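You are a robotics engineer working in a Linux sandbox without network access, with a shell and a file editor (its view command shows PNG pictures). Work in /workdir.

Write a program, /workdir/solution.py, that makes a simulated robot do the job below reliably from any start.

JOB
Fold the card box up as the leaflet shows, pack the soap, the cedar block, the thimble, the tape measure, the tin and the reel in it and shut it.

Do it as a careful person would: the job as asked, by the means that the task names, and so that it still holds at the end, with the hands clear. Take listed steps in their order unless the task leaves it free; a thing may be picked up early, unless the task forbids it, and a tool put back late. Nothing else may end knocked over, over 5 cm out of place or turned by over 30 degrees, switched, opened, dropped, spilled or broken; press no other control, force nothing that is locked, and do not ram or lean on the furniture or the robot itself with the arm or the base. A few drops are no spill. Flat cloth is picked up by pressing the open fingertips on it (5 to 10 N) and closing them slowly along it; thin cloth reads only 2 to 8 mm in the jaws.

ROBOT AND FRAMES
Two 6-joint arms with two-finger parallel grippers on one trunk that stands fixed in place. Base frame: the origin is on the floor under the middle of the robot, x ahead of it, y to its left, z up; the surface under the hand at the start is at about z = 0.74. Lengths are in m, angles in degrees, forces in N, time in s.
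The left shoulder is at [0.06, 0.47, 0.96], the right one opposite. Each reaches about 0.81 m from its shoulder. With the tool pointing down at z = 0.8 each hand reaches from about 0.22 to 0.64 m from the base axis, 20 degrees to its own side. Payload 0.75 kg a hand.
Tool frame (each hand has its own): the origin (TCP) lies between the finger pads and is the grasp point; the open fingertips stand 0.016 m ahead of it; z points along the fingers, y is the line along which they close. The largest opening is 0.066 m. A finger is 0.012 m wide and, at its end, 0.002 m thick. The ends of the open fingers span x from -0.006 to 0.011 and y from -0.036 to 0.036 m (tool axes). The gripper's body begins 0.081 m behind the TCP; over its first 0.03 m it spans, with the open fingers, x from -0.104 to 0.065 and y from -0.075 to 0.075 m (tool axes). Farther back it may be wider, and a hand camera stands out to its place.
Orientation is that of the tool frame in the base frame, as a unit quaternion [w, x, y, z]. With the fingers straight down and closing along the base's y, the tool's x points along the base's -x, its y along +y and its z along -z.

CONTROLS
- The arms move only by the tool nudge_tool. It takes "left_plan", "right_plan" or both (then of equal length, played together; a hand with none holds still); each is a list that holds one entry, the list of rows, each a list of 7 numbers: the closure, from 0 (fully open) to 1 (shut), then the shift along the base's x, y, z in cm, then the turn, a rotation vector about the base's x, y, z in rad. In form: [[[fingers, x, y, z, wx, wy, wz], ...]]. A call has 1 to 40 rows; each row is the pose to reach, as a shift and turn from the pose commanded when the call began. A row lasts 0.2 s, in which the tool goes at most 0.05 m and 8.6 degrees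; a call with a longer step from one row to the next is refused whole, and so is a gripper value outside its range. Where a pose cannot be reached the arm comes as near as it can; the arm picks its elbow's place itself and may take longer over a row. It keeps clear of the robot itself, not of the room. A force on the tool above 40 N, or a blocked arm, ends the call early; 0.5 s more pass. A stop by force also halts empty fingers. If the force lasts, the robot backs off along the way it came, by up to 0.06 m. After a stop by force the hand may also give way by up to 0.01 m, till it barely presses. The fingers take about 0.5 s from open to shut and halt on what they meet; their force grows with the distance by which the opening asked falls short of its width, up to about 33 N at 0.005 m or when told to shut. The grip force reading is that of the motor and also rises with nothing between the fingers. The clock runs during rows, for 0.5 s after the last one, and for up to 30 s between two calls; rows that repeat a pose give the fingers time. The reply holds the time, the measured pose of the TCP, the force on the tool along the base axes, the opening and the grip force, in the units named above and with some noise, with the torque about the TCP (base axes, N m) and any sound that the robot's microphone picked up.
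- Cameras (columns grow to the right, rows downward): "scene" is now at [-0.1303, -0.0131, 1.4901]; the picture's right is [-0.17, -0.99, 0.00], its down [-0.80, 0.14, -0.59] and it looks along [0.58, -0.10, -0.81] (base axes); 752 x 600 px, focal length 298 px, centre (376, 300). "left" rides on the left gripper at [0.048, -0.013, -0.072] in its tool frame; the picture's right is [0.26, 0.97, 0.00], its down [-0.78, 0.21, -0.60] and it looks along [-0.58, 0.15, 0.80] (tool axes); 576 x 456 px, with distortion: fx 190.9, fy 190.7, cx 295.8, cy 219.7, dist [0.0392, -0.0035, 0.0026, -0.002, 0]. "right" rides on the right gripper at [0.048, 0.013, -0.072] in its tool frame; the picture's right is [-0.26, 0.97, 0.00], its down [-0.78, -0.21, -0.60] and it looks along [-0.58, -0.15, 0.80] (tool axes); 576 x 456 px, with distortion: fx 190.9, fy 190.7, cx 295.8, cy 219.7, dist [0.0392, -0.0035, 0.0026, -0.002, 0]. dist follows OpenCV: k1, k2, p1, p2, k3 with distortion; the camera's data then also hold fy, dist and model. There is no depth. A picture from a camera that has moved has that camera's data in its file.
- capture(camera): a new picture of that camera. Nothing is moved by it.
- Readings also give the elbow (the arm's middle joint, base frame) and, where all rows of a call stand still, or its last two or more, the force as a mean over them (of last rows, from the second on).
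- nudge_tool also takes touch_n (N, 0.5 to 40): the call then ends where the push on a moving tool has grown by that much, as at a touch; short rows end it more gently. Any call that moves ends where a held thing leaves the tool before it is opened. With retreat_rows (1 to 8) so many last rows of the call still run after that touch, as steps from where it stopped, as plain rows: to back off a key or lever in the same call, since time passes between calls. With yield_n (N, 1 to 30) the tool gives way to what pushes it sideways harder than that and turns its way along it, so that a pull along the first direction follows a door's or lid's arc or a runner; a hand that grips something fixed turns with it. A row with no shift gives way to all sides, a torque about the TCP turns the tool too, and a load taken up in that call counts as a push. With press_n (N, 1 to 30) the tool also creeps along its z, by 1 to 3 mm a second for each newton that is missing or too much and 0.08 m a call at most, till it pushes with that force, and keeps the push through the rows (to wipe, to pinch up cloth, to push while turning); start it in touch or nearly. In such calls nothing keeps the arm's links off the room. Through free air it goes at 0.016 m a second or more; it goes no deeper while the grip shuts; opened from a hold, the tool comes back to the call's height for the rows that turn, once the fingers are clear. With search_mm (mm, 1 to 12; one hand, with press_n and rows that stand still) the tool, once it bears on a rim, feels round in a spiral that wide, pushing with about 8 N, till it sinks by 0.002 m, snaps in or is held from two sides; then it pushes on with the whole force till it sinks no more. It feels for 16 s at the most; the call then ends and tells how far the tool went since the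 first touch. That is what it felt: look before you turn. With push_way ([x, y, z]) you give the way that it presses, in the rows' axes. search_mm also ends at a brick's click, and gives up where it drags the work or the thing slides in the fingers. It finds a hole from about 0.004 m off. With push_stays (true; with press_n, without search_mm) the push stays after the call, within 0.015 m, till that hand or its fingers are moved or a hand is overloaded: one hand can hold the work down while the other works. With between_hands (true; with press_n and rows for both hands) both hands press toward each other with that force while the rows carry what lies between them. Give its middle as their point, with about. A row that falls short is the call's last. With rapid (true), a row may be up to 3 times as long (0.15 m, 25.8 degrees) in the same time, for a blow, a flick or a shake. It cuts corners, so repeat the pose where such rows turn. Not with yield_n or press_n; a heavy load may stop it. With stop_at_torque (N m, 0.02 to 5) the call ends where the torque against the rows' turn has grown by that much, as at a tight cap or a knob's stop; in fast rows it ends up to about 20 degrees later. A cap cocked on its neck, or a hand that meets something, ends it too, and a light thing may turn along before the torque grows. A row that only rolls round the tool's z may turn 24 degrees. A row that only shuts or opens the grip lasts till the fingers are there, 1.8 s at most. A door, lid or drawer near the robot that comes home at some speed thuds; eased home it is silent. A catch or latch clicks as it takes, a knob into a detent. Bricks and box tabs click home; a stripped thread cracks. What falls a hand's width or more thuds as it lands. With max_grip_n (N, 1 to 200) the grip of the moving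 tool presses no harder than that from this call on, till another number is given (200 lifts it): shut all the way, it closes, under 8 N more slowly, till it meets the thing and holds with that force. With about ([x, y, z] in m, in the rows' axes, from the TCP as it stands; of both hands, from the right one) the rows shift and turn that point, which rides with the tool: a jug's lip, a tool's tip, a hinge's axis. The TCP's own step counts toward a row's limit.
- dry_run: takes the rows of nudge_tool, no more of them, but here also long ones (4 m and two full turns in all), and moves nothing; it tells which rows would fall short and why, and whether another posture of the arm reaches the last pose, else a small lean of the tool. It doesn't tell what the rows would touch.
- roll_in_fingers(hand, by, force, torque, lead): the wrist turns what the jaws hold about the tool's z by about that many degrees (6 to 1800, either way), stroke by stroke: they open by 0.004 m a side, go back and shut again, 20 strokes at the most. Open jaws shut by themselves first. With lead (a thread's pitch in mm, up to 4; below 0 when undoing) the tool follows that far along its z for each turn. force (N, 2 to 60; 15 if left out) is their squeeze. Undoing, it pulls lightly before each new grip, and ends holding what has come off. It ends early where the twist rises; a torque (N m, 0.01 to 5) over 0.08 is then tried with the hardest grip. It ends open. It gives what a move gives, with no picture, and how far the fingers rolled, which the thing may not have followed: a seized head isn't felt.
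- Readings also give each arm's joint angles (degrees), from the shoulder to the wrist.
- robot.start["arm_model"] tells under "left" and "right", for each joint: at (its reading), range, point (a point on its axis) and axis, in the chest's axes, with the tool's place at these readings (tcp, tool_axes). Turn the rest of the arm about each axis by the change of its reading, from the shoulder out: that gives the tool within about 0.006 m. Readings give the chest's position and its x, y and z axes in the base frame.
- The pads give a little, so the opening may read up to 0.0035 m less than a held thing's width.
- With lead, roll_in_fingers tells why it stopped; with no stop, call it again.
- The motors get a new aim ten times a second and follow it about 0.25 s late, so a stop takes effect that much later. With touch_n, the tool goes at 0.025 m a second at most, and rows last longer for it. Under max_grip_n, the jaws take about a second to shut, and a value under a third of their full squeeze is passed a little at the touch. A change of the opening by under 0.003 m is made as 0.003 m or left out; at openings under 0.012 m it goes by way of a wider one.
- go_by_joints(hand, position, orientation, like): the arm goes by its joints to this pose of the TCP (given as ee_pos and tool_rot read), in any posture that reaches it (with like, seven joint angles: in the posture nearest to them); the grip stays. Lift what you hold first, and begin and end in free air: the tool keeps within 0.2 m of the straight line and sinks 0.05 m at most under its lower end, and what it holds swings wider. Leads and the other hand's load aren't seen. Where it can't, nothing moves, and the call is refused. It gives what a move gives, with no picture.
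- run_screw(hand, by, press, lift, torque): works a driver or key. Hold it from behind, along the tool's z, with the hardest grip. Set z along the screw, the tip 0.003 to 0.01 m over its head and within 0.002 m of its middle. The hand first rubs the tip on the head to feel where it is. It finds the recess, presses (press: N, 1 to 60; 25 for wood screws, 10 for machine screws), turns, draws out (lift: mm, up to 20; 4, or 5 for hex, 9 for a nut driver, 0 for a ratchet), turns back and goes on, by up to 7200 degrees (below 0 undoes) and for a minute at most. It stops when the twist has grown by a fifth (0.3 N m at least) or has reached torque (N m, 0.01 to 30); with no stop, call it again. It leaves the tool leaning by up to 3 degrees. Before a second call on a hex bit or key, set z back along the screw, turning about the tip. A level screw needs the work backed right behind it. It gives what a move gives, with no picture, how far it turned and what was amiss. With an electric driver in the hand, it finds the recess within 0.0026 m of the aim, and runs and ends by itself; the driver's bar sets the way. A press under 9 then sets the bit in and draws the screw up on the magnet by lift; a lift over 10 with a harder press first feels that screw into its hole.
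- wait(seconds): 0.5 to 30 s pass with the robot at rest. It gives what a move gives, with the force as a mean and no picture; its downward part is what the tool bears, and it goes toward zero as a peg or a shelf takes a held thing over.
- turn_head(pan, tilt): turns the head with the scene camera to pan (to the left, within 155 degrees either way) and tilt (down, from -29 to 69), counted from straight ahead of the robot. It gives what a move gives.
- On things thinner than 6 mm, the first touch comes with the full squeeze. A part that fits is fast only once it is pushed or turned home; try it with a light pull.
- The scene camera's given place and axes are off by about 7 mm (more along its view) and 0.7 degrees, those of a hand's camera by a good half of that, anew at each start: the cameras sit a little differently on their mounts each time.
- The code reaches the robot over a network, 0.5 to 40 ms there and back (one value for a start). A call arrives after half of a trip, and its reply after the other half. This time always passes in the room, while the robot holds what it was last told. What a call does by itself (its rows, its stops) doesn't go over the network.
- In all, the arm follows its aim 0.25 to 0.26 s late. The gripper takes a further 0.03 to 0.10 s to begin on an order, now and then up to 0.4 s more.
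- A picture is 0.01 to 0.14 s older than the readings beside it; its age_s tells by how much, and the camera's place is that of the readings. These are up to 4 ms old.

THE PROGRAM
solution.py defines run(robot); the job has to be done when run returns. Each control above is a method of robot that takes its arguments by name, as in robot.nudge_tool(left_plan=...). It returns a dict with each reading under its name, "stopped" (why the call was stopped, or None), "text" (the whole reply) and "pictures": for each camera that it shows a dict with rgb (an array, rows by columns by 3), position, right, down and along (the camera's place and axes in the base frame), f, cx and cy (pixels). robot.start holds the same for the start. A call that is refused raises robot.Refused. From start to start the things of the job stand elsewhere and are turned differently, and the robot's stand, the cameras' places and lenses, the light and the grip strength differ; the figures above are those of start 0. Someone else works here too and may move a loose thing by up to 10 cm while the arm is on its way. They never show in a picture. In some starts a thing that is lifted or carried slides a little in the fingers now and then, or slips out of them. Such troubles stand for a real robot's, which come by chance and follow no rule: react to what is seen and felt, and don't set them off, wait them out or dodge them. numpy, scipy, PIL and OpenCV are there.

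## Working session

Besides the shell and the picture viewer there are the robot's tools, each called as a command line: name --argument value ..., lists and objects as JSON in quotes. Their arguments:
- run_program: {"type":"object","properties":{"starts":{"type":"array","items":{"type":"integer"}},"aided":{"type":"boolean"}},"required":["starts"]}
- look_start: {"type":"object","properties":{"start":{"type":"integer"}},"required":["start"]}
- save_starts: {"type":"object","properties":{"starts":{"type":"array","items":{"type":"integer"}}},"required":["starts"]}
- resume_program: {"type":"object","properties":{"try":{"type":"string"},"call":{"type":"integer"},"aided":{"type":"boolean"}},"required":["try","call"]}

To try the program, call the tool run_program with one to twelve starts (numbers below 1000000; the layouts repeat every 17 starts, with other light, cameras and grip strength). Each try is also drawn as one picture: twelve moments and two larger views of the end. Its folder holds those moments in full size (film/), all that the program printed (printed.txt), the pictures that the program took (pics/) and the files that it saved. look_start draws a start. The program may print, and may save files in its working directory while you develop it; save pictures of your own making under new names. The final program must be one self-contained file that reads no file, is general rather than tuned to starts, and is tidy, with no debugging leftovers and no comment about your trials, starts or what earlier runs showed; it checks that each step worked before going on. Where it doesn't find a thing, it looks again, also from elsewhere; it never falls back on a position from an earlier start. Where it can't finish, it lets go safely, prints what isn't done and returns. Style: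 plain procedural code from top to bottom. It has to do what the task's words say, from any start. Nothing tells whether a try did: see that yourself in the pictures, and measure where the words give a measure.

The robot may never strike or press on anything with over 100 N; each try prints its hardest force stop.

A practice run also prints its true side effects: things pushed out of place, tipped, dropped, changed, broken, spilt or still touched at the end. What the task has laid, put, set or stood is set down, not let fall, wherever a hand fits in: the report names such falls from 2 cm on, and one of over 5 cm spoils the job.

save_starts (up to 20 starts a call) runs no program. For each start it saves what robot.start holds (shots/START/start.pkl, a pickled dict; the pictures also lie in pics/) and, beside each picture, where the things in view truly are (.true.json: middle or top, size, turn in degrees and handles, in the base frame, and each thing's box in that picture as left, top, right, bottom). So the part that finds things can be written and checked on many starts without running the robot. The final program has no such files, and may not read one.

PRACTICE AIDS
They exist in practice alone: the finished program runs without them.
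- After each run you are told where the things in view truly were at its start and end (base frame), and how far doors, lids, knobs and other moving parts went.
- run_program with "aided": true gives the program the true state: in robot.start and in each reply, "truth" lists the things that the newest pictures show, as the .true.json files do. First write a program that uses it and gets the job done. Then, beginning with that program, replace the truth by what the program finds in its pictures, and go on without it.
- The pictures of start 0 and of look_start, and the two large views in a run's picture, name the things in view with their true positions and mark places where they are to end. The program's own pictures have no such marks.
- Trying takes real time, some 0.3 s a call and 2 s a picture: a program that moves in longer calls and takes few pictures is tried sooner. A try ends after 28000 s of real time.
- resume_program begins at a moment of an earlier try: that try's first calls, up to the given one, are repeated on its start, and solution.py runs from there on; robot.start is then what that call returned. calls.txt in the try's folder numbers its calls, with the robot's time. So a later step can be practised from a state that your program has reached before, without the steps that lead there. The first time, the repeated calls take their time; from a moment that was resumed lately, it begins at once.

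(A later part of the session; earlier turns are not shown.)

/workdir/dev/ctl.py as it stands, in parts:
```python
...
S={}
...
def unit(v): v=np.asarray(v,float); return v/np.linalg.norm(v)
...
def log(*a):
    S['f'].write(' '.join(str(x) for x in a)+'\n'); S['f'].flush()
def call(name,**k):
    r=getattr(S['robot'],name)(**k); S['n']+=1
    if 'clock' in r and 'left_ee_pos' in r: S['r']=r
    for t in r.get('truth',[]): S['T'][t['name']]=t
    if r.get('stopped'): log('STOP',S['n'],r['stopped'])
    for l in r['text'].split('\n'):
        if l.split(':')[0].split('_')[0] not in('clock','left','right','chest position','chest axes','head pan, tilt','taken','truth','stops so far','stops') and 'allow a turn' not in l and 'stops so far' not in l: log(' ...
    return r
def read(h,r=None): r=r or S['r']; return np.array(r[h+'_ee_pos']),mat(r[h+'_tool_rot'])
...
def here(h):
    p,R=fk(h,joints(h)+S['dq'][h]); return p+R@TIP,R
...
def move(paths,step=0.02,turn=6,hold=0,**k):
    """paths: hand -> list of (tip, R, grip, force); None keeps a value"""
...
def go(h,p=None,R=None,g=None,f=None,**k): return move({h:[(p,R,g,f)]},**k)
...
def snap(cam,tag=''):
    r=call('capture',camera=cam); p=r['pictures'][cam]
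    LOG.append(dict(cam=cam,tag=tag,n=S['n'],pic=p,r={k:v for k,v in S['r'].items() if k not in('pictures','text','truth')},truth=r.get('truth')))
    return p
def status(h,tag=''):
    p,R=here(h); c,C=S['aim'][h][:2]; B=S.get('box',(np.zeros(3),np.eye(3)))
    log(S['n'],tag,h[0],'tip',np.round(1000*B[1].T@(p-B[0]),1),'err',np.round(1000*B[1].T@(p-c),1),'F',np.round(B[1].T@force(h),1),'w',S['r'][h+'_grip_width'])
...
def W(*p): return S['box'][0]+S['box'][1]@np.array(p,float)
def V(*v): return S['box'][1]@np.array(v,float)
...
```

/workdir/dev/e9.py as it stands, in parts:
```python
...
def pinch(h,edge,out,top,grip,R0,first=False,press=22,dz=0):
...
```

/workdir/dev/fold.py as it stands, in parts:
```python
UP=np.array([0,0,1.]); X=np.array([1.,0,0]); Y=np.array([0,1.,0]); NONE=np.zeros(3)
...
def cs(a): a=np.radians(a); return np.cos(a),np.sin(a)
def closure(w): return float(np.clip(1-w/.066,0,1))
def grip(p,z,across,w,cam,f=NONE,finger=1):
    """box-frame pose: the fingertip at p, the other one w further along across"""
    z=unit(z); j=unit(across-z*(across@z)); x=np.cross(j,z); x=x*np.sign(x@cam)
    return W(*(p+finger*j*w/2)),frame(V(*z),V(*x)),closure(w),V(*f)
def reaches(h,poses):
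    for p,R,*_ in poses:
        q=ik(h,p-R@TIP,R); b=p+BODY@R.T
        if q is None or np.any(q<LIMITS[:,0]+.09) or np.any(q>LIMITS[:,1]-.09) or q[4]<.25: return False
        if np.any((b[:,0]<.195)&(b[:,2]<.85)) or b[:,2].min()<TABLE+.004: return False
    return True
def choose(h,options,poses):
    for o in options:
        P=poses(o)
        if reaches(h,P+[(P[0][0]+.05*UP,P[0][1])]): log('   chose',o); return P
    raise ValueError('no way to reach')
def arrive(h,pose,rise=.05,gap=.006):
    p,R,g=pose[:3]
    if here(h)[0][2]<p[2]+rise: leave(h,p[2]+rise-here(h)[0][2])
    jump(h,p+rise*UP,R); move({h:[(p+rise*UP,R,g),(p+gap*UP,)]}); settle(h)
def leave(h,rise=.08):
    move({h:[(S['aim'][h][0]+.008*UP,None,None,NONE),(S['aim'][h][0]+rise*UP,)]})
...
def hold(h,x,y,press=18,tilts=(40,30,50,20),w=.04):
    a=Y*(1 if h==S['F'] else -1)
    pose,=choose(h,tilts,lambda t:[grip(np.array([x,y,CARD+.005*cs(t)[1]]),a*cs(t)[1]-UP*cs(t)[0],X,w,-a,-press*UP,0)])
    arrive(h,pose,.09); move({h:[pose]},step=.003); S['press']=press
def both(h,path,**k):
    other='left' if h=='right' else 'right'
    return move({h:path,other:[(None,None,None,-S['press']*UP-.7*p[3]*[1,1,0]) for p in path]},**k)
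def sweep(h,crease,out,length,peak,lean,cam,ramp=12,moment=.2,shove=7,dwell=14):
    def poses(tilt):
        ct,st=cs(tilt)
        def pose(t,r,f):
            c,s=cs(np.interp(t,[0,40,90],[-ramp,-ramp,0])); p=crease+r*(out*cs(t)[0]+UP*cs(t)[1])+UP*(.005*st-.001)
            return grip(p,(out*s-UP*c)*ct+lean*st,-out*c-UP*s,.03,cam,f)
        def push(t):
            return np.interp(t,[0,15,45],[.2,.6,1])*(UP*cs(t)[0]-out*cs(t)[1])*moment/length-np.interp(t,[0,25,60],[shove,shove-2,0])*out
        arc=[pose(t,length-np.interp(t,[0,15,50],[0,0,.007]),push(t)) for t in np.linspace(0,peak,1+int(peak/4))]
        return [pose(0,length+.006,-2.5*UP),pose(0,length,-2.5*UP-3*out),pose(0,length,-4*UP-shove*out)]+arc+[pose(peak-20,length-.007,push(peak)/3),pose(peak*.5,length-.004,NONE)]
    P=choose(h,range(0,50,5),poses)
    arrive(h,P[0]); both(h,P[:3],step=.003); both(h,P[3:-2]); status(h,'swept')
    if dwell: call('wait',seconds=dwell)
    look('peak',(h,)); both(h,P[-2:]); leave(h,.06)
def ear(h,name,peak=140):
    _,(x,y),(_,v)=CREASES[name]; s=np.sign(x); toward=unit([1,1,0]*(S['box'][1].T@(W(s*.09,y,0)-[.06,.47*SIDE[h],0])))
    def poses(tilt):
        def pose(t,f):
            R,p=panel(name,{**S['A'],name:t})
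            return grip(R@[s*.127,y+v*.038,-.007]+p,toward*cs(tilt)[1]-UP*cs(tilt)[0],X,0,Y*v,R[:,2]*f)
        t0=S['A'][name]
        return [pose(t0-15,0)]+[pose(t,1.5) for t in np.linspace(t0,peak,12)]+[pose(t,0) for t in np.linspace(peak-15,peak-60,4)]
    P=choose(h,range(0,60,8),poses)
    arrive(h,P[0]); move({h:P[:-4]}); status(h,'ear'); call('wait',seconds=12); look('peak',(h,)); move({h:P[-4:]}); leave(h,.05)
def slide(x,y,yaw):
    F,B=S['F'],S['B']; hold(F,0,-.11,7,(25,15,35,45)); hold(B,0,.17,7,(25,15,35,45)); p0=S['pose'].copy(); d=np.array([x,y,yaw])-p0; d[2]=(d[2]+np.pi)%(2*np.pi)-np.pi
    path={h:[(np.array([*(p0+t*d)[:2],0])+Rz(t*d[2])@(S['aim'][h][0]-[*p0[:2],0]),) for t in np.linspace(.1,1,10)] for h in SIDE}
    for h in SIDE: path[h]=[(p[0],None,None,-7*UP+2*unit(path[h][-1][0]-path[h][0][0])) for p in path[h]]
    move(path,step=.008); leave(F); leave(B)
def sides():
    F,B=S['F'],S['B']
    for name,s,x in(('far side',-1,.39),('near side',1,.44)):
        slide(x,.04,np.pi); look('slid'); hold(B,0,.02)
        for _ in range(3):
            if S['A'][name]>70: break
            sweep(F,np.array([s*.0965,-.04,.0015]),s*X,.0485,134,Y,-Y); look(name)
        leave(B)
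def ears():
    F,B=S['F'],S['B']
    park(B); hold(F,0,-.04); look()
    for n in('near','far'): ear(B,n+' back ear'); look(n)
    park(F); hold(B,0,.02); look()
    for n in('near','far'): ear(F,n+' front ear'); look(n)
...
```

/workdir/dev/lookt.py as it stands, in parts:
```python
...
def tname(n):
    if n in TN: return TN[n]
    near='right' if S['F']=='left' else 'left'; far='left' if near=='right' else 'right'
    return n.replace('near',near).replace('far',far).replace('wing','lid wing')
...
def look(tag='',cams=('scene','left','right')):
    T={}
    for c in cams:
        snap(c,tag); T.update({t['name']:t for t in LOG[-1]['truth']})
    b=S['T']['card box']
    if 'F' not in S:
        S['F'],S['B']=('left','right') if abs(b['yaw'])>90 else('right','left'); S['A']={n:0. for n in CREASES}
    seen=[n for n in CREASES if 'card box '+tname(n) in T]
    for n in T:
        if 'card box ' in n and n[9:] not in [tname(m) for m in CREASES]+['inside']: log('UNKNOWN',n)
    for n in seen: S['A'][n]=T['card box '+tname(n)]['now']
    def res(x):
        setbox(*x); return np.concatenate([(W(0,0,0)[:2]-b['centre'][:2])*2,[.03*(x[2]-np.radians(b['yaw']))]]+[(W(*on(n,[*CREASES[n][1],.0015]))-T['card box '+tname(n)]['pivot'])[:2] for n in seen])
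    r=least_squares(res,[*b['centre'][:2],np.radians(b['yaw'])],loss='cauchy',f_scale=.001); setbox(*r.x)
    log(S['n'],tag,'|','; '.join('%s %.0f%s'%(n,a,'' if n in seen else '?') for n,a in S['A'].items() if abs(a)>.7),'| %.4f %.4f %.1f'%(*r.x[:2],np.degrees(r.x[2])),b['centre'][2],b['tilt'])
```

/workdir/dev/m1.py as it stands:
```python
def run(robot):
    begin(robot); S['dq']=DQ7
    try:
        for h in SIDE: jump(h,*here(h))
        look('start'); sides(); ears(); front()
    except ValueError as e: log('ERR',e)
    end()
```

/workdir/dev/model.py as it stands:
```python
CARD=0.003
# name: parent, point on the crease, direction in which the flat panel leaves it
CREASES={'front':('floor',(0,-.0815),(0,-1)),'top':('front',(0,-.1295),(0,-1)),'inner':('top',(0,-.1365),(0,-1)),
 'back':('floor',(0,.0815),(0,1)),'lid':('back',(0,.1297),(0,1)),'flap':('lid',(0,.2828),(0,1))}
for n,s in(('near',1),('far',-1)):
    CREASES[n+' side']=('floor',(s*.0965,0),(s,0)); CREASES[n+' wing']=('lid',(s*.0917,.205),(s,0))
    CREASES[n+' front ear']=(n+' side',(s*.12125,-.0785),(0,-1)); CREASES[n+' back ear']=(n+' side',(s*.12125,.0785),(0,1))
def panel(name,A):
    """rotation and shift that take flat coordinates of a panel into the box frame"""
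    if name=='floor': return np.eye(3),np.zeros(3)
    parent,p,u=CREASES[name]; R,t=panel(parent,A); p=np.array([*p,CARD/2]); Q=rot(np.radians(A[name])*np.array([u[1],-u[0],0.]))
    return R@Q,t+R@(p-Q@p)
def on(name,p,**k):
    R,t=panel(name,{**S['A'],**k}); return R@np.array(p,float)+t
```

View /workdir/dev/leaf.png

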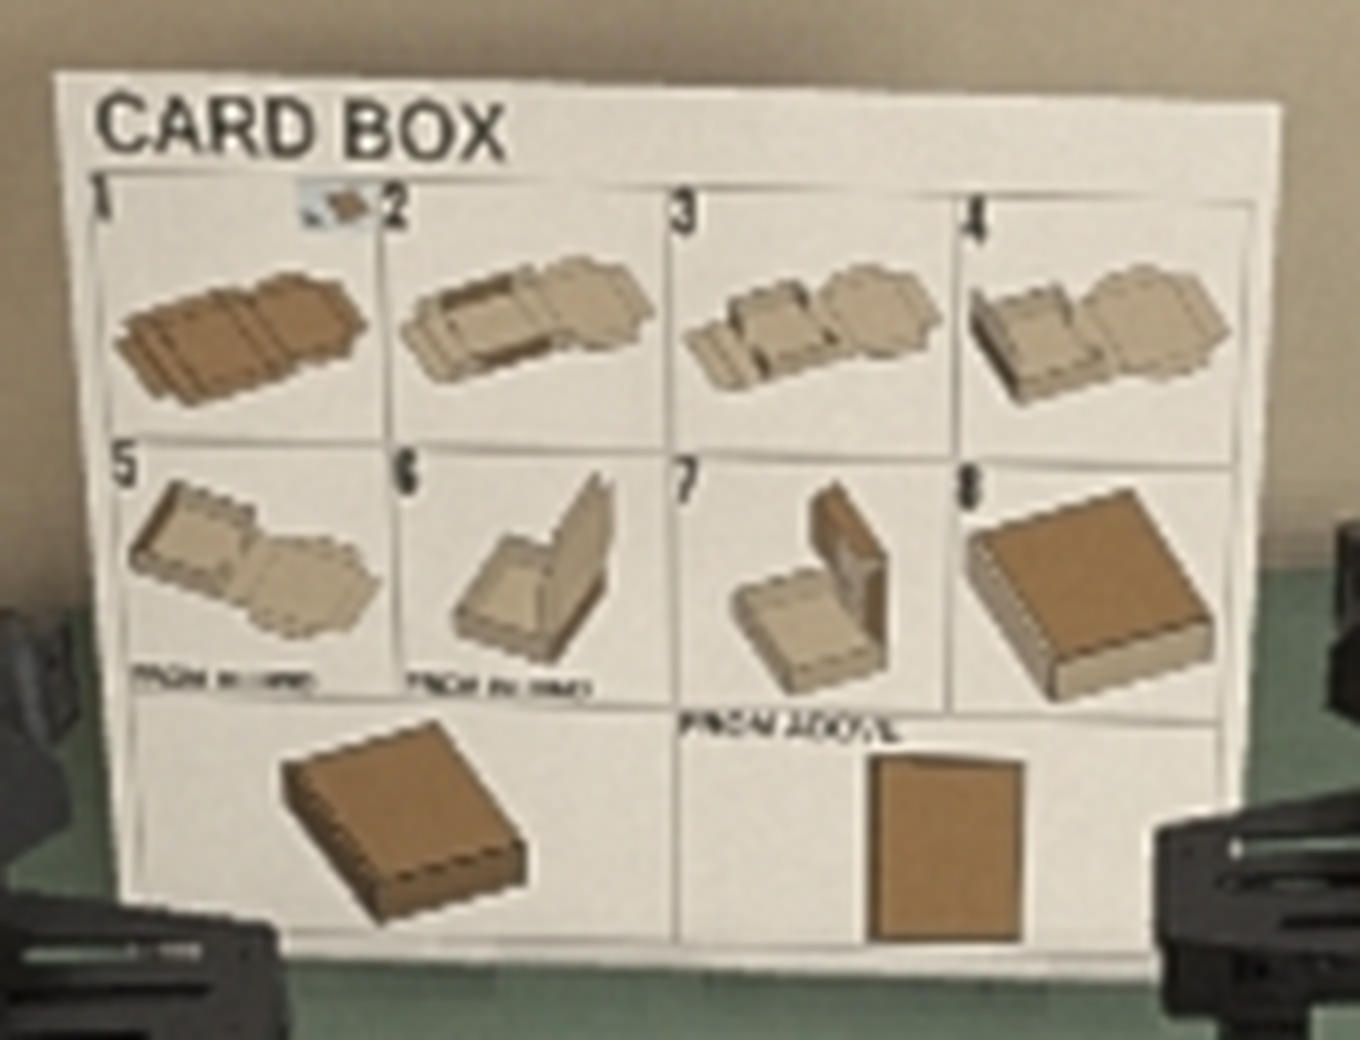

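View /workdir/start0/pics/000_scene.png

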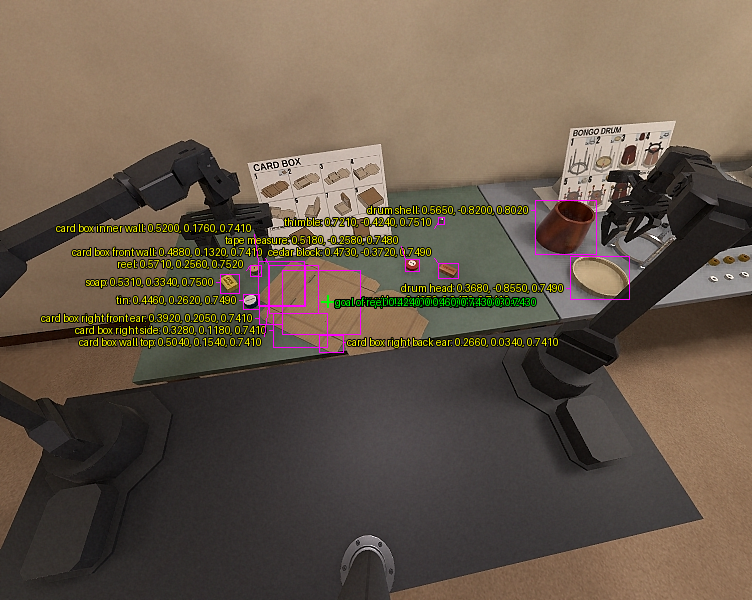

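```bash
cd /workdir; cat runs/026*/log.txt | head -60; cat dev/e9.py
```

```text
5 start |  | 0.4510 0.0102 -173.8 0.741 0
21  |  | 0.4397 0.0420 -177.7 0.742 0
1 tilt 0 ramp 0 shove 7 down 4 | 0.2/0.0 5.7/-0.0 9.4/-0.0 13.3/0.0 14.2/0.0 | [11.9 -3.7  8.7] [-0.3  0.5  1.6]
49  |  | 0.4398 0.0423 -177.7 0.741 0
1 tilt 0 ramp 12 shove 7 down 4 | 0.1/0.0 0.6/0.9 3.1/3.4 7.6/8.0 8.5/8.8 | [10.6 -3.   4.6] [-1.6 -1.5 -0.3]
66  |  | 0.4401 0.0423 -177.8 0.741 0
1 tilt 0 ramp 12 shove 11 down 4 | 0.4/0.3 1.0/1.0 3.9/4.1 7.5/7.6 8.4/8.4 | [13.5 -2.   4.5] [-1.8 -1.  -0.5]
84  |  | 0.4426 0.0418 -178.4 0.741 0
1 tilt 0 ramp 12 shove 7 down 12 | 0.1/0.1 2.9/2.8 6.0/5.9 7.0/7.0 7.8/7.8 | [ 7.5 -1.2  8.7] [-1.3 -0.6 -0.9]
105  |  | 0.4430 0.0414 -178.6 0.741 0
1 tilt 20 ramp 12 shove 7 down 4 | 0.1/0.0 2.5/2.5 5.6/5.7 9.1/9.2 9.7/9.8 | [ 8.8 -0.6  3.1] [-0.9  0.7 -0.4]
123  |  | 0.4430 0.0411 -178.6 0.741 0
1 tilt 20 ramp 12 shove 11 down 4 | -0.0/-0.0 2.0/1.9 5.7/5.6 9.6/9.7 10.3/10.2 | [13.5 -2.   6.9] [-1.6 -0.3 -0.6]
140  |  | 0.4437 0.0407 -178.9 0.741 0
1 tilt 35 ramp 12 shove 7 down 4 | 0.1/0.0 1.9/1.9 4.9/5.0 7.7/7.8 8.2/8.3 | [ 9.4 -5.6  8.3] [-0.9 -1.  -0.3]
159  |  | 0.4439 0.0404 -178.8 0.741 0
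1 tilt 35 ramp 12 shove 11 down 12 | 0.2/0.1 2.1/2.0 5.1/5.0 16.7/-0.0 18.0/0.0 | [14.7 -3.8 17. ] [-1.4  0.7 -0.4]
176  |  | 0.4458 0.0402 -179.5 0.741 0
no reach -1 25 0
no reach -1 35 12
no reach -1 35 12
no reach -1 45 20
no reach -1 45 20
def run(robot):
    begin(robot); S['dq']=DQ7; truebox()
    try: work()
    except ValueError as e: log('ERR',e)
    end()
def ang(n): return S['T']['card box '+n]['now']
def pinch(h,edge,out,top,grip,R0,first=False,press=22,dz=0):
    out=V(*out); ax=np.cross(out,[0,0,1]); e=W(*edge,0)
    def pose(roll,w,d,z=.003):
        Q=rot(ax*np.radians(roll)); return e-out*d+[0,0,z+dz]+Q@out*w/2,Q@R0
    p,R=pose(-5,.066,.062,.006)
    if first: jump(h,p+[0,0,.1],R)
    go(h,p+[0,0,.05],R); go(h,p+[0,0,.008],g=0); settle(h)
    go(h,p,f=[0,0,-3],step=.003)
    go(h,p-out*.003,f=[0,0,-2],step=.002)
    d=(e-here(h)[0])@out+.033
    p,R=pose(-2,.066,d); go(h,p,R,f=V(0,0,-press),step=.002,turn=2)
    go(h,g=1,max_grip_n=grip,hold=4)
    w=S['r'][h+'_grip_width']
    go(h,*pose(0,w,d),hold=1); status(h)
    move({h:[pose(r,w,d) for r in np.linspace(0,top,1+int(np.ceil(top/3)))[1:]]},turn=8,step=.04); status(h); angles('',(h,))
    go(h,g=max(0,1-(S['r'][h+'_grip_width']+.006)/.066),hold=1); go(h,S['aim'][h][0]+V(0,0,.01),f=[0,0,0]); rel(h,[0,0,.06]); angles('',(h,'scene')); truebox()
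def work():
    L,R_='left','right'
    jump(R_,[.3,-.4,.95],frame([0,0,-1],[-1,0,0]))
    for i in range(3):
        pinch(L,(.145,-.06),(1,0,0),26,15,frame(V(0,0,-1),V(0,-1,0)),i==0)
        if ang('right side')>6: break
    RR=frame(V(0,-1,-1),V(0,1,0))
    jump(R_,W(0,.12,.15),RR); go(R_,W(0.0,.06,.012)); settle(R_); go(R_,W(0,.06,.005),f=[0,0,-20],step=.003); status(R_)
    R0=frame(V(0,.3,-1),V(0,-1,0)); w=.03
    def at(t,roll,r=.041,off=.002):
        Q=rot(V(0,-1,0)*np.radians(roll)); t=np.radians(t)
        return W(.0965+r*np.cos(t)+off*np.sin(t),-.03,max(.004,.0015+r*np.sin(t)-off*np.cos(t)))-Q@V(w/2,0,0),Q@R0
    roll=lambda t: np.interp(t,[0,30,90,120,180],[-18,-18,-10,0,0])
    a=ang('right side')
    p,R=at(0,-18,.056); jump(L,p+[0,0,.07],R); move({L:[(p+[0,0,.05],R,1-w/.066),(p+[0,0,.005],)]}); settle(L); go(L,p,step=.003)
    move({L:[(*at(0,-18,.044),None,V(-7,0,0))],R_:[(None,None,None,V(5,0,-20))]},step=.003); status(L); angles('',(L,))
    for t in (5,10,15,20,25,30):
        go(L,*at(t,-18,.044)); status(L); angles('',(L,))
    a=35; move({L:[(*at(35,-18),None,V(-3,0,0))],R_:[(None,None,None,V(2,0,-20))]})
    for top in(45,70,90,110,130,150,165):
        move({L:[at(t,roll(t)) for t in np.arange(a,top+.1,5)]}); status(L,str(top)); angles('',(L,))
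        move({L:[at(t,roll(t)) for t in np.arange(top,max(top-65,25),-5)]}); angles('',(L,)); a=max(top-65,25)
        if top>=130: w=.03
    rel(L,[0,0,.08]); call('wait',seconds=20); angles('',(L,))
```

```bash
cd /workdir; python3 - <<'E'
s=open('dev/fold.py').read()
a=s.index('def sweep('); b=s.index('def ear(')
s=s[:a]+'''def crack(h,crease,out,length,top,lean,cam,shove,lift):
    def poses(tilt):
        ct,st=cs(tilt); c,s=cs(-12)
        def pose(t,r,f):
            return grip(crease+r*(out*cs(t)[0]+UP*cs(t)[1])+UP*(.005*st-.001),(out*s-UP*c)*ct+lean*st,-out*c-UP*s,.03,cam,f)
        def push(t):
            return min(1,.25+t/top*2)*(UP*cs(t)[0]-out*cs(t)[1])*lift-shove*(out*cs(t)[0]+UP*cs(t)[1])
        return [pose(0,length+.006,-2.5*UP),pose(0,length,-2.5*UP-3*out),pose(0,length,-4*UP-shove*out)]+[pose(t,length,push(t)) for t in np.linspace(0,top,16)]+[pose(top,length+.012,NONE)]
    P=choose(h,range(0,50,5),poses)
    arrive(h,P[0]); both(h,P[:3],step=.003)
    for i in(3,7,11,15):
        both(h,P[i:i+4]); status(h,'crack'); look('',(h,))
    call('wait',seconds=6); both(h,P[-1:]); look('cracked',(h,))
def sweep(h,crease,out,length,start,peak,lean,cam,moment=.2,dwell=14):
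    def poses(tilt):
        ct,st=cs(tilt)
        def pose(t,r,f):
            c,s=cs(np.interp(t,[0,40,90],[-18,-18,0])); p=crease+r*(out*cs(t)[0]+UP*cs(t)[1])+UP*(.005*st-.001)
            return grip(p,(out*s-UP*c)*ct+lean*st,-out*c-UP*s,.03,cam,f)
        def push(t):
            return np.interp(t,[0,15,45],[.2,.6,1])*(UP*cs(t)[0]-out*cs(t)[1])*moment/length-np.interp(t,[0,25,60],[7,5,0])*out
        arc=[pose(t,length-np.interp(t,[0,15,50],[.004,.004,.007]),push(t)) for t in np.linspace(0,peak,1+int(peak/4))]
        return [pose(0,length+.006,-1*UP),pose(0,length-.004,-3*out),pose(0,length-.004,-7*out)]+arc+[pose(peak-20,length-.007,push(peak)/3),pose(peak*.5,length-.004,NONE)]
    P=choose(h,range(0,50,5),poses)
    arrive(h,P[0]); both(h,P[:3],step=.003); both(h,P[3:-2]); status(h,'swept')
    if dwell: call('wait',seconds=dwell)
    look('peak',(h,)); both(h,P[-2:]); leave(h,.06)
'''+s[b:]
s=s.replace("""        for _ in range(3):
            if S['A'][name]>70: break
            sweep(F,np.array([s*.0965,-.04,.0015]),s*X,.0485,134,Y,-Y); look(name)
""","""        for shove in(11,14,17):
            crack(F,np.array([s*.0965,-.04,.0015]),s*X,.0485,36,Y,-Y,shove,3.8)
            if S['A'][name]>4: break
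        else: raise ValueError('no crack')
        sweep(F,np.array([s*.0965,-.04,.0015]),s*X,.0485,S['A'][name],134,Y,-Y); look(name)
""").replace("hold(B,0,.02)\n        for shove","hold(B,0,.02,22)\n        for shove")
s=s.replace("""    for _ in range(3):
        if S['A']['front']>20: break
        sweep(F,np.array([0,-.0815,.0015]),-Y,.102,80,X,X,ramp=20,shove=5,moment=.25,dwell=5); look('front')
""","""    leave(B); hold(B,0,.06,22,(50,40,30))
    for shove in(8,11,14):
        crack(F,np.array([0,-.0815,.0015]),-Y,.102,30,X,X,shove,2.5)
        if S['A']['front']>4: break
    else: raise ValueError('no crack')
    sweep(F,np.array([0,-.0815,.0015]),-Y,.102,10,80,X,X,moment=.25,dwell=5); look('front')
""")
open('dev/fold.py','w').write(s)
E
dev/mk.sh ctl.py model.py lookt.py fold.py m1.py; cat dev/mk.sh
```

```text
#!/bin/bash
# mk.sh libs... : concatenates into solution.py
cd /workdir/dev; cat "$@" > ../solution.py
```

run_program --starts '[7]' --aided true

```text
start 7: the program ran to its end; ended at 128 s after 99 calls; force stops 0; side effects: care box is still touched; picture: runs/028_start7/film.png
truly, at the start (base frame, m): card box middle [0.451, 0.01, 0.741], turned -174.0 degrees; soap middle [0.57, 0.316, 0.75], turned -145.0 degrees; card box inside top [0.451, 0.009, 0.743], turned -174.0 degrees; cedar block middle [0.404, -0.362, 0.749], turned -159.0 degrees; thimble middle [0.612, -0.432, 0.751], turned -69.0 degrees; tape measure middle [0.283, -0.286, 0.748], turned -47.0 degrees; tin middle [0.456, 0.268, 0.749], turned 136.0 degrees; reel middle [0.378, 0.354, 0.752], turned -112.0 degrees; card box inner wall middle [0.434, 0.17, 0.741], turned to 0.0 degrees (shut 90.0, open 0.0); card box wall top middle [0.437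, 0.143, 0.741], turned to -0.0 degrees (shut 90.0, open 0.0); card box front wall middle [0.44, 0.116, 0.741], turned to -0.0 degrees (shut 90.0, open 0.0); card box right front ear middle [0.32, 0.104, 0.741], turned to -0.0 degrees (shut 90.0, open 0.0); card box right side middle [0.331, -0.003, 0.741], turned to 0.0 degrees (shut 90.0, open 0.0); card box left front ear middle [0.559, 0.13, 0.741], turned to -0.0 degrees (shut 90.0, open 0.0); card box right back ear middle [0.343, -0.107, 0.741], turned to 0.0 degrees (shut 90.0, open 0.0); card box left side middle [0.571, 0.024, 0.741], turned to 0.0 degrees (shut 90.0, open 0.0)
truly, at the end (base frame, m): card box middle [0.431, 0.035, 0.741], turned -179.0 degrees; soap middle [0.57, 0.316, 0.75], turned -145.0 degrees; card box inside top [0.431, 0.033, 0.743], turned -179.0 degrees; cedar block middle [0.404, -0.362, 0.749], turned -159.0 degrees; tape measure middle [0.283, -0.286, 0.748], turned -47.0 degrees; tin middle [0.456, 0.268, 0.749], turned 136.0 degrees; reel middle [0.378, 0.354, 0.752], turned -112.0 degrees; card box right side middle [0.311, 0.033, 0.744], turned to 6.2 degrees (shut 90.0, open 0.0); card box back wall middle [0.433, -0.071, 0.742], turned to 0.0 degrees (shut 90.0, open 0.0); card box right front ear middle [0.309, 0.14, 0.744], turned to 0.0 degrees (shut 90.0, open 0.0); card box left side middle [0.532, 0.037, 0.765], turned to 79.8 degrees (shut 90.0, open 0.0); card box left back ear middle [0.534, -0.068, 0.765], turned to -0.8 degrees (shut 90.0, open 0.0); card box front wall middle [0.429, 0.141, 0.742], turned to 0.0 degrees (shut 90.0, open 0.0); card box right back ear middle [0.313, -0.072, 0.744], turned to 0.0 degrees (shut 90.0, open 0.0); card box wall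 top middle [0.429, 0.168, 0.742], turned to 0.1 degrees (shut 90.0, open 0.0); card box left front ear middle [0.53, 0.144, 0.765], turned to -0.8 degrees (shut 90.0, open 0.0)
truly, parts that move: card box inner wall turns from 90 (shut) to 0 (open) degrees: 0 at the start, 0 to 0 on the way, -0 at the end; card box wall top turns from 90 (shut) to 0 (open) degrees: -0 at the start, -0 to 0.1 on the way, 0.1 at the end; card box front wall turns from 90 (shut) to 0 (open) degrees: -0 at the start, -0 to -0 on the way, 0 at the end; card box right front ear turns from 90 (shut) to 0 (open) degrees: -0 at the start, -0 to -0 on the way, 0 at the end; card box right side turns from 90 (shut) to 0 (open) degrees: 0 at the start, 0 to 24.5 on the way, 6.2 at the end; card box left front ear turns from 90 (shut) to 0 (open) degrees: -0 at the start, -0.8 to -0 on the way, -0.8 at the end; card box right back ear turns from 90 (shut) to 0 (open) degrees: 0 at the start, 0 to 0 on the way, 0 at the end; card box left side turns from 90 (shut) to 0 (open) degrees: 0 at the start, 0 to 134.6 on the way, 79.8 at the end
```

```bash
cd /workdir; cat $(ls -d runs/* | tail -1)/log.txt | cut -c1-220
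```

```text
5 start |  | 0.4510 0.0102 -173.8 0.741 0
   chose 25
   chose 25
23 slid |  | 0.3974 0.0374 -176.8 0.742 0
   chose 40
   chose 30
37 crack l tip [-128.5  -42.3   10.4] err [ 1.4 -2.3 -1.8] F [-14.3  -0.7  -2.6] w 0.0326
38  | far side 6 | 0.3976 0.0378 -176.7 0.741 0
39 crack l tip [-127.   -42.4   17.6] err [ 1.  -3.1 -2.6] F [-15.6   0.6  -3.5] w 0.0326
40  | far side 15 | 0.3971 0.0382 -176.5 0.741 0
41 crack l tip [-124.9  -42.9   23.6] err [ 0.7 -4.5 -4. ] F [-13.    1.5  -1.2] w 0.0326
42  | far side 22 | 0.3969 0.0387 -176.1 0.741 0
43 crack l tip [-81.5 -16.2  20.8] err [ 40.4  20.8 -13.8] F [-3.1  2.3 -1.7] w 0.03
44  | far side 6 | 0.3987 0.0390 -176.1 0.741 0
47 cracked | far side 6 | 0.3993 0.0392 -176.1 0.741 0
   chose 45
56 swept l tip [-53.1 -40.6  35.3] err [-0.5 -0.6  1.4] F [-4.  -0.3  2.4] w 0.0303
58 peak | far side 135 | 0.3990 0.0392 -175.8 0.741 0
63 far side | far side 80; far front ear -1; far back ear -1 | 0.3990 0.0394 -175.9 0.741 0
   chose 25
   chose 25
78 slid | far side 80?; far front ear -1; far back ear -1 | 0.4303 0.0357 -178.2 0.742 0
   chose 40
   chose 0
89 crack l tip [125.7 -39.7   9.1] err [-4.2  0.3 -0.6] F [11.5  0.9 -3.4] w 0.0326
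90  | near side 7; far side 80; far front ear -1?; far back ear -1 | 0.4314 0.0352 -178.8 0.741 0
91 crack l tip [126.5 -38.9  15.4] err [-3.2  0.2 -2.3] F [11.   2.2 -3.8] w 0.0322
92  | near side 14; far side 80; far front ear -1?; far back ear -1 | 0.4317 0.0352 -178.8 0.741 0
93 crack l tip [123.8 -39.1  23.2] err [-3.3  0.  -2. ] F [11.3 -0.1 -3.6] w 0.0322
94  | near side 24; far side 80; far front ear -1?; far back ear -1 | 0.4316 0.0352 -178.9 0.741 0
95 crack l tip [ 89.3 -54.3  33.8] err [-33.6 -15.3   1.7] F [-1.1  0.9 -1.9] w 0.03
96  | near side 6; far side 80; far front ear -1?; far back ear -1 | 0.4317 0.0351 -178.9 0.741 0
99 cracked | near side 6; far side 80; far front ear -1?; far back ear -1 | 0.4312 0.0351 -179.0 0.741 0
ERR no way to reach
```

```bash
cd /workdir; python3 - <<'E'
s=open('dev/fold.py').read()
s=s.replace("-shove*(out*cs(t)[0]+UP*cs(t)[1])\n","-shove*(.7+.3*min(1,1.5*t/top))*(out*cs(t)[0]+UP*cs(t)[1])\n").replace("pose(0,length,-4*UP-shove*out)]+[pose(t,length,push(t))","pose(0,length,-4*UP-.7*shove*out)]+[pose(t,length,push(t))")
s=s.replace("""    for i in(3,7,11,15):
        both(h,P[i:i+4]); status(h,'crack'); look('',(h,))
    call('wait',seconds=6); both(h,P[-1:]); look('cracked',(h,))""","""    both(h,P[3:-1]); status(h,'crack'); look('',(h,))
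    call('wait',seconds=6); both(h,P[-1:]); look('cracked',(h,))""")
a=s.index('def sides('); b=s.index('def ears(')
s=s[:a]+'''def drag(h,d):
    p=S['aim'][h][0]; u=unit(d)
    move({h:[(p,None,None,-8*UP),(p+d,None,None,-8*UP+3.5*u),(p+d,None,None,-S['press']*UP)]},step=.008)
def sides():
    F,B=S['F'],S['B']
    slide(.455,.045,np.pi); look('slid'); hold(B,0,.02,22)
    for name,s in(('near side',1),('far side',-1)):
        if s<0: drag(B,np.array([.39-S['pose'][0],0,0])); look('dragged')
        for shove in(15,18):
            crack(F,np.array([s*.0965,-.04,.0015]),s*X,.0485,30,Y,-Y,shove,3.8)
            if S['A'][name]>4: break
        else: raise ValueError('no crack')
        sweep(F,np.array([s*.0965,-.04,.0015]),s*X,.0485,S['A'][name],134,Y,-Y); look(name)
    leave(B)
'''+s[b:]
s=s.replace("for shove in(8,11,14):","for shove in(11,14):").replace(".102,30,X,X,shove",".102,25,X,X,shove")
open('dev/fold.py','w').write(s)
E
dev/mk.sh ctl.py model.py lookt.py fold.py m1.py
```

```text
(no output)
```

run_program --starts '[7]' --aided true

```text
start 7: the program ran to its end; ended at 61 s after 44 calls; force stops 0; side effects: care box is still touched; picture: runs/029_start7/film.png
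truly, at the start (base frame, m): card box middle [0.451, 0.01, 0.741], turned -174.0 degrees; soap middle [0.57, 0.316, 0.75], turned -145.0 degrees; card box inside top [0.451, 0.009, 0.743], turned -174.0 degrees; cedar block middle [0.404, -0.362, 0.749], turned -159.0 degrees; thimble middle [0.612, -0.432, 0.751], turned -69.0 degrees; tape measure middle [0.283, -0.286, 0.748], turned -47.0 degrees; tin middle [0.456, 0.268, 0.749], turned 136.0 degrees; reel middle [0.378, 0.354, 0.752], turned -112.0 degrees; card box inner wall middle [0.434, 0.17, 0.741], turned to 0.0 degrees (shut 90.0, open 0.0); card box wall top middle [0.437, 0.143, 0.741], turned to -0.0 degrees (shut 90.0, open 0.0); card box front wall middle [0.44, 0.116, 0.741], turned to -0.0 degrees (shut 90.0, open 0.0); card box right front ear middle [0.32, 0.104, 0.741], turned to -0.0 degrees (shut 90.0, open 0.0); card box right side middle [0.331, -0.003, 0.741], turned to 0.0 degrees (shut 90.0, open 0.0); card box left front ear middle [0.559, 0.13, 0.741], turned to -0.0 degrees (shut 90.0, open 0.0); card box right back ear middle [0.343, -0.107, 0.741], turned to 0.0 degrees (shut 90.0, open 0.0); card box left side middle [0.571, 0.024, 0.741], turned to 0.0 degrees (shut 90.0, open 0.0)
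truly, at the end (base frame, m): card box middle [0.459, 0.037, 0.741], turned 179.0 degrees; soap middle [0.57, 0.316, 0.75], turned -145.0 degrees; card box inside top [0.459, 0.035, 0.743], turned 179.0 degrees; cedar block middle [0.404, -0.362, 0.749], turned -159.0 degrees; tape measure middle [0.283, -0.286, 0.748], turned -47.0 degrees; tin middle [0.456, 0.268, 0.749], turned 136.0 degrees; reel middle [0.378, 0.354, 0.752], turned -112.0 degrees; card box right side middle [0.338, 0.039, 0.742], turned to 0.4 degrees (shut 90.0, open 0.0); card box back wall middle [0.457, -0.069, 0.742], turned to 0.0 degrees (shut 90.0, open 0.0); card box right front ear middle [0.34, 0.147, 0.742], turned to 0.0 degrees (shut 90.0, open 0.0); card box left side middle [0.58, 0.035, 0.742], turned to 0.0 degrees (shut 90.0, open 0.0); card box front wall middle [0.461, 0.143, 0.742], turned to 0.1 degrees (shut 90.0, open 0.0); card box right back ear middle [0.337, -0.066, 0.742], turned to 0.0 degrees (shut 90.0, open 0.0); card box left back ear middle [0.578, -0.07, 0.742], turned to 0.0 degrees (shut 90.0, open 0.0); card box wall top middle [0.461, 0.17, 0.742], turned to 0.1 degrees (shut 90.0, open 0.0); card box lid middle [0.455, -0.169, 0.742], turned to -0.0 degrees (shut 90.0, open 0.0)
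truly, parts that move: card box inner wall turns from 90 (shut) to 0 (open) degrees: 0 at the start, 0 to 0 on the way, -0 at the end; card box wall top turns from 90 (shut) to 0 (open) degrees: -0 at the start, -0 to 0.1 on the way, 0.1 at the end; card box front wall turns from 90 (shut) to 0 (open) degrees: -0 at the start, -0 to 0.1 on the way, 0.1 at the end; card box right front ear turns from 90 (shut) to 0 (open) degrees: -0 at the start, -0 to -0 on the way, 0 at the end; card box right side turns from 90 (shut) to 0 (open) degrees: 0 at the start, 0 to 0.4 on the way, 0.4 at the end; card box left front ear turns from 90 (shut) to 0 (open) degrees: -0 at the start, -0 to -0 on the way, 0 at the end; card box right back ear turns from 90 (shut) to 0 (open) degrees: 0 at the start, 0 to 0 on the way, 0 at the end; card box left side turns from 90 (shut) to 0 (open) degrees: 0 at the start, 0 to 0 on the way, 0 at the end
```

```bash
cd /workdir; cat $(ls -d runs/* | tail -1)/log.txt | sed 's/ front ear/FE/g;s/ back ear/BE/g;s/near/n/g;s/far/f/g;s/ side/S/g' | cut -c1-220
```

```text
5 start |  | 0.4510 0.0102 -173.8 0.741 0
   chose 25
   chose 25
20 slid |  | 0.4544 0.0392 -177.5 0.742 0
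   chose 40
   chose 0
31 crack l tip [ 78.5 -60.3  30.5] err [-45.3 -20.3   2.6] F [-0.2 -0.4 -1.5] w 0.03
32  |  | 0.4567 0.0380 -178.8 0.741 0
35 cracked |  | 0.4560 0.0383 -178.7 0.741 0
   chose 0
40 crack l tip [ 73.4 -63.6  32.2] err [-50.4 -23.6   4.3] F [-0.1  1.  -1.7] w 0.03
41  |  | 0.4597 0.0370 179.0 0.741 0
44 cracked |  | 0.4589 0.0373 179.1 0.741 0
ERR no crack
```

```bash
cd /workdir; python3 - <<'E'
s=open('dev/fold.py').read()
s=s.replace("for t in np.linspace(0,top,16)]+[pose(top,length+.012,NONE)]","for t in np.linspace(0,top,60)]+[pose(top,length+.012,NONE)]")
s=s.replace("""    both(h,P[3:-1]); status(h,'crack'); look('',(h,))
""","""    for i in range(3,63,12):
        both(h,P[i:i+12]); status(h,'crack'); look('',(h,))
""").replace("for shove in(15,18)","for shove in(14,11)")
open('dev/fold.py','w').write(s)
s=open('dev/lookt.py').read()
s=s.replace("""'%s %.0f%s'%(n,a,'' if n in seen else '?')""","""'%s %.0f%s'%(n.replace(' front ear','FE').replace(' back ear','BE').replace('near','n').replace('far','f').replace(' side','S').replace(' wing','W'),a,'' if n in seen else '?')""").replace("abs(a)>.7","abs(a)>1.5")
open('dev/lookt.py','w').write(s)
E
dev/mk.sh ctl.py model.py lookt.py fold.py m1.py; cat > dev/l.sh <<'E'
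#!/bin/bash
cat $(ls -d /workdir/runs/* | tail -1)/log.txt | cut -c1-200
E
chmod +x dev/l.sh
```

```text
(no output)
```

run_program --starts '[7]' --aided true

```text
start 7: the program ran to its end; ended at 177 s after 119 calls; force stops 0; side effects: care box is still touched; picture: runs/030_start7/film.png
truly, at the start (base frame, m): card box middle [0.451, 0.01, 0.741], turned -174.0 degrees; soap middle [0.57, 0.316, 0.75], turned -145.0 degrees; card box inside top [0.451, 0.009, 0.743], turned -174.0 degrees; cedar block middle [0.404, -0.362, 0.749], turned -159.0 degrees; thimble middle [0.612, -0.432, 0.751], turned -69.0 degrees; tape measure middle [0.283, -0.286, 0.748], turned -47.0 degrees; tin middle [0.456, 0.268, 0.749], turned 136.0 degrees; reel middle [0.378, 0.354, 0.752], turned -112.0 degrees; card box inner wall middle [0.434, 0.17, 0.741], turned to 0.0 degrees (shut 90.0, open 0.0); card box wall top middle [0.437, 0.143, 0.741], turned to -0.0 degrees (shut 90.0, open 0.0); card box front wall middle [0.44, 0.116, 0.741], turned to -0.0 degrees (shut 90.0, open 0.0); card box right front ear middle [0.32, 0.104, 0.741], turned to -0.0 degrees (shut 90.0, open 0.0); card box right side middle [0.331, -0.003, 0.741], turned to 0.0 degrees (shut 90.0, open 0.0); card box left front ear middle [0.559, 0.13, 0.741], turned to -0.0 degrees (shut 90.0, open 0.0); card box right back ear middle [0.343, -0.107, 0.741], turned to 0.0 degrees (shut 90.0, open 0.0); card box left side middle [0.571, 0.024, 0.741], turned to 0.0 degrees (shut 90.0, open 0.0)
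truly, at the end (base frame, m): card box middle [0.395, 0.04, 0.741], turned -173.0 degrees; soap middle [0.57, 0.316, 0.75], turned -145.0 degrees; card box inside top [0.395, 0.039, 0.743], turned -173.0 degrees; cedar block middle [0.404, -0.362, 0.749], turned -159.0 degrees; thimble middle [0.612, -0.432, 0.751], turned -69.0 degrees; tape measure middle [0.283, -0.286, 0.748], turned -47.0 degrees; tin middle [0.456, 0.268, 0.749], turned 136.0 degrees; reel middle [0.378, 0.354, 0.752], turned -112.0 degrees; card box left side middle [0.515, 0.054, 0.742], turned to 0.0 degrees (shut 90.0, open 0.0); card box back wall middle [0.407, -0.065, 0.742], turned to 0.0 degrees (shut 90.0, open 0.0); card box left front ear middle [0.502, 0.161, 0.742], turned to 0.0 degrees (shut 90.0, open 0.0); card box right side middle [0.295, 0.029, 0.765], turned to 80.6 degrees (shut 90.0, open 0.0); card box right back ear middle [0.307, -0.076, 0.765], turned to -1.0 degrees (shut 90.0, open 0.0); card box front wall middle [0.382, 0.145, 0.742], turned to 0.0 degrees (shut 90.0, open 0.0); card box left back ear middle [0.527, -0.05, 0.742], turned to 0.0 degrees (shut 90.0, open 0.0); card box wall top middle [0.379, 0.173, 0.742], turned to 0.1 degrees (shut 90.0, open 0.0)
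truly, parts that move: card box inner wall turns from 90 (shut) to 0 (open) degrees: 0 at the start, 0 to 0 on the way, -0 at the end; card box wall top turns from 90 (shut) to 0 (open) degrees: -0 at the start, -0 to 0.1 on the way, 0.1 at the end; card box front wall turns from 90 (shut) to 0 (open) degrees: -0 at the start, -0 to -0 on the way, 0 at the end; card box right front ear turns from 90 (shut) to 0 (open) degrees: -0 at the start, -3.5 to -0 on the way, -1 at the end; card box right side turns from 90 (shut) to 0 (open) degrees: 0 at the start, 0 to 136.2 on the way, 80.6 at the end; card box left front ear turns from 90 (shut) to 0 (open) degrees: -0 at the start, -0 to -0 on the way, 0 at the end; card box right back ear turns from 90 (shut) to 0 (open) degrees: 0 at the start, -3.5 to 0 on the way, -1 at the end; card box left side turns from 90 (shut) to 0 (open) degrees: 0 at the start, 0 to 11 on the way, 0 at the end
```

```bash
/workdir/dev/l.sh
```

```text
5 start |  | 0.4510 0.0102 -173.8 0.741 0
   chose 25
   chose 25
21 slid |  | 0.4532 0.0415 -177.0 0.742 0
   chose 40
   chose 0
34 crack l tip [126.4 -39.4   7.2] err [-3.7  0.6 -1.1] F [11.3 -0.4 -3.8] w 0.0326
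35  | nS 5 | 0.4541 0.0414 -177.2 0.741 0
36 crack l tip [126.2 -39.3  12.4] err [-4.1  0.4 -1.1] F [12.9  0.4 -3.4] w 0.0329
37  | nS 11 | 0.4547 0.0413 -177.4 0.741 0
38 crack l tip [ 84.3 -56.5  25.7] err [-45.5 -17.1   7.2] F [ 0.1  0.6 -1. ] w 0.03
39  |  | 0.4551 0.0407 -177.8 0.741 0
40 crack l tip [ 85.9 -57.2  29. ] err [-42.7 -18.1   5.7] F [ 1.  -1.  -2.8] w 0.03
41  |  | 0.4551 0.0409 -177.8 0.741 0
42 crack l tip [ 85.3 -56.3  30.6] err [-41.  -17.3   2.7] F [ 0.4 -0.6 -1.6] w 0.03
43  |  | 0.4550 0.0410 -177.8 0.741 0
46 cracked |  | 0.4542 0.0413 -178.0 0.741 0
   chose 0
52 crack l tip [127.3 -40.7   6.3] err [-2.8 -0.7 -2. ] F [ 9.3 -0.8 -2.6] w 0.0318
53  | nS 4 | 0.4548 0.0413 -178.0 0.741 0
54 crack l tip [127.  -41.2  10.9] err [-3.  -1.1 -2.5] F [ 9.9 -1.2 -3.5] w 0.0322
55  | nS 10 | 0.4552 0.0412 -178.1 0.741 0
56 crack l tip [126.4 -41.   15.1] err [-2.7 -1.  -3.4] F [10.   0.2 -4.4] w 0.0322
57  | nS 15 | 0.4553 0.0412 -178.2 0.741 0
58 crack l tip [124.6 -41.1  19.4] err [-2.8 -1.5 -3.9] F [10.8  0.6 -2.1] w 0.0326
59  | nS 20 | 0.4557 0.0412 -178.4 0.741 0
60 crack l tip [122.7 -41.   25.1] err [-3.  -1.7 -2.8] F [11.5 -0.4 -1.3] w 0.0322
61  | nS 27 | 0.4558 0.0413 -178.6 0.741 0
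64 cracked | nS 7 | 0.4558 0.0413 -178.5 0.741 0
   chose 0
70 swept l tip [ 51.8 -39.6  31.5] err [-0.9  0.4  1.1] F [ 5.4 -3.2  3.7] w 0.0303
72 peak | nS 136; nFE -4; nBE -4 | 0.4560 0.0413 -178.7 0.741 0
77 near side | nS 81 | 0.4560 0.0414 -178.6 0.741 0
81 dragged | nS 81 | 0.4000 0.0409 -177.0 0.741 0
   chose 30
89 crack l tip [-125.7  -41.3    8. ] err [ 4.4 -1.3 -2.8] F [-14.1  -0.3  -2.1] w 0.0322
90  | nS 81; fS 3 | 0.3977 0.0397 -176.3 0.741 0
91 crack l tip [-127.2  -41.4   12.1] err [ 5.  -2.  -3.8] F [-16.3   1.8  -3. ] w 0.0326
92  | nS 81; fS 8 | 0.3969 0.0398 -176.1 0.741 0
93 crack l tip [-126.5  -42.4   13.7] err [ 5.3 -3.7 -7.2] F [-15.8   0.6  -3.5] w 0.0326
94  | nS 81; fS 10 | 0.3960 0.0399 -175.6 0.741 0
95 crack l tip [-80.3 -11.3  11.1] err [ 50.9  26.1 -14.7] F [-4.3  3.3 -1.4] w 0.03
96  | nS 81 | 0.3961 0.0399 -175.1 0.741 0
97 crack l tip [-79.6 -12.2  13. ] err [ 49.6  24.3 -17.4] F [-3.6  2.  -1.7] w 0.03
98  | nS 81 | 0.3962 0.0398 -175.1 0.741 0
101 cracked | nS 81 | 0.3971 0.0397 -175.0 0.741 0
   chose 25
107 crack l tip [-126.8  -41.7    7.2] err [ 3.3 -1.7 -3.3] F [-13.4   1.4  -2.4] w 0.0318
108  | nS 81; fS 3 | 0.3959 0.0397 -174.5 0.741 0
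109 crack l tip [-126.7  -41.8   14.2] err [ 4.2 -3.1 -1.4] F [-8.  -3.7 -2.1] w 0.0318
110  | nS 81; fS 11 | 0.3948 0.0400 -174.1 0.741 0
111 crack l tip [-126.8  -41.6   14. ] err [ 4.  -4.2 -6.5] F [-15.8   0.8  -3.2] w 0.0326
112  | nS 81; fS 10 | 0.3941 0.0401 -173.7 0.741 0
113 crack l tip [-85.5 -16.1  11.8] err [ 44.5  20.2 -13.5] F [-0.9  0.4 -1.9] w 0.03
114  | nS 81 | 0.3939 0.0401 -173.4 0.741 0
115 crack l tip [-85.4 -16.2  15.8] err [ 42.6  19.5 -14.1] F [-3.6  4.2 -2.3] w 0.03
116  | nS 81 | 0.3941 0.0401 -173.4 0.741 0
119 cracked | nS 81 | 0.3948 0.0402 -173.3 0.741 0
ERR no crack
```

```bash
cd /workdir
python3 - <<'E'
s=open('dev/fold.py').read()
a=s.index('def sweep(')
s=s[:a]+'''def pinch(h,edge,out,cam,squeeze,press,top=26):
    def pose(roll,w,d,z,f,g):
        c,s=cs(roll); p,R,_,f=grip(edge-out*d+UP*z,out*s-UP*c,out*c+UP*s,w,cam,f); return p,R,g,f
    p=pose(-5,.066,.062,.006,-3*UP,0)
    if not reaches(h,[p,pose(top,.06,.06,.003,NONE,0)]): raise ValueError('no reach for pinch')
    arrive(h,p,gap=.008); move({h:[p,pose(-5,.066,.065,.006,-2*UP,0)]},step=.002)
    d=(W(*edge)-here(h)[0])@V(*out)+.033
    move({h:[pose(-2,.066,d,.003,-press*UP,0)]},step=.002,turn=2)
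    go(h,g=1,max_grip_n=squeeze,hold=4); w=S['r'][h+'_grip_width']; move({h:[pose(0,w,d,.003,-press*UP,1)]},hold=1); ws=[w]
    for a in(0,1,2,3):
        move({h:[pose(r,w,d,.003,-press*UP,1) for r in np.linspace(a,a+1,4)[1:]*top/4]}); ws.append(S['r'][h+'_grip_width']); snap(h)
        ws.append(S['T']['card box '+tname('near side' if out[0]>0 else 'far side')]['now'])
    log('pinch',squeeze,press,round(d,4),ws); status(h); call('wait',seconds=4)
    go(h,g=closure(S['r'][h+'_grip_width']+.006),hold=1); leave(h,.05); look('pinched',(h,))
'''+s[a:]
a=s.index('def sides('); b=s.index('def ears(')
s=s[:a]+'''def sides():
    F,B=S['F'],S['B']
    slide(.445,.055,np.pi); look('slid'); hold(B,0,.05,18)
    for name,s in(('near side',1),('far side',-1)):
        if s<0: drag(B,np.array([.392-S['pose'][0],0,0])); look('dragged')
        for squeeze in(11,14,9):
            pinch(F,np.array([s*.145,-.062,0]),s*X,-Y,squeeze,1.3*squeeze+4)
            if S['A'][name]>4: break
        else: raise ValueError('no crack')
        sweep(F,np.array([s*.0965,-.04,.0015]),s*X,.0485,S['A'][name],134,Y,-Y); look(name)
    leave(B)
'''+s[b:]
s=s.replace("for shove in(11,14):\n        crack(F,np.array([0","for shove in(9,11):\n        crack(F,np.array([0")
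open('dev/fold.py','w').write(s)
E
dev/mk.sh ctl.py model.py lookt.py fold.py m1.py
```

```text
(no output)
```

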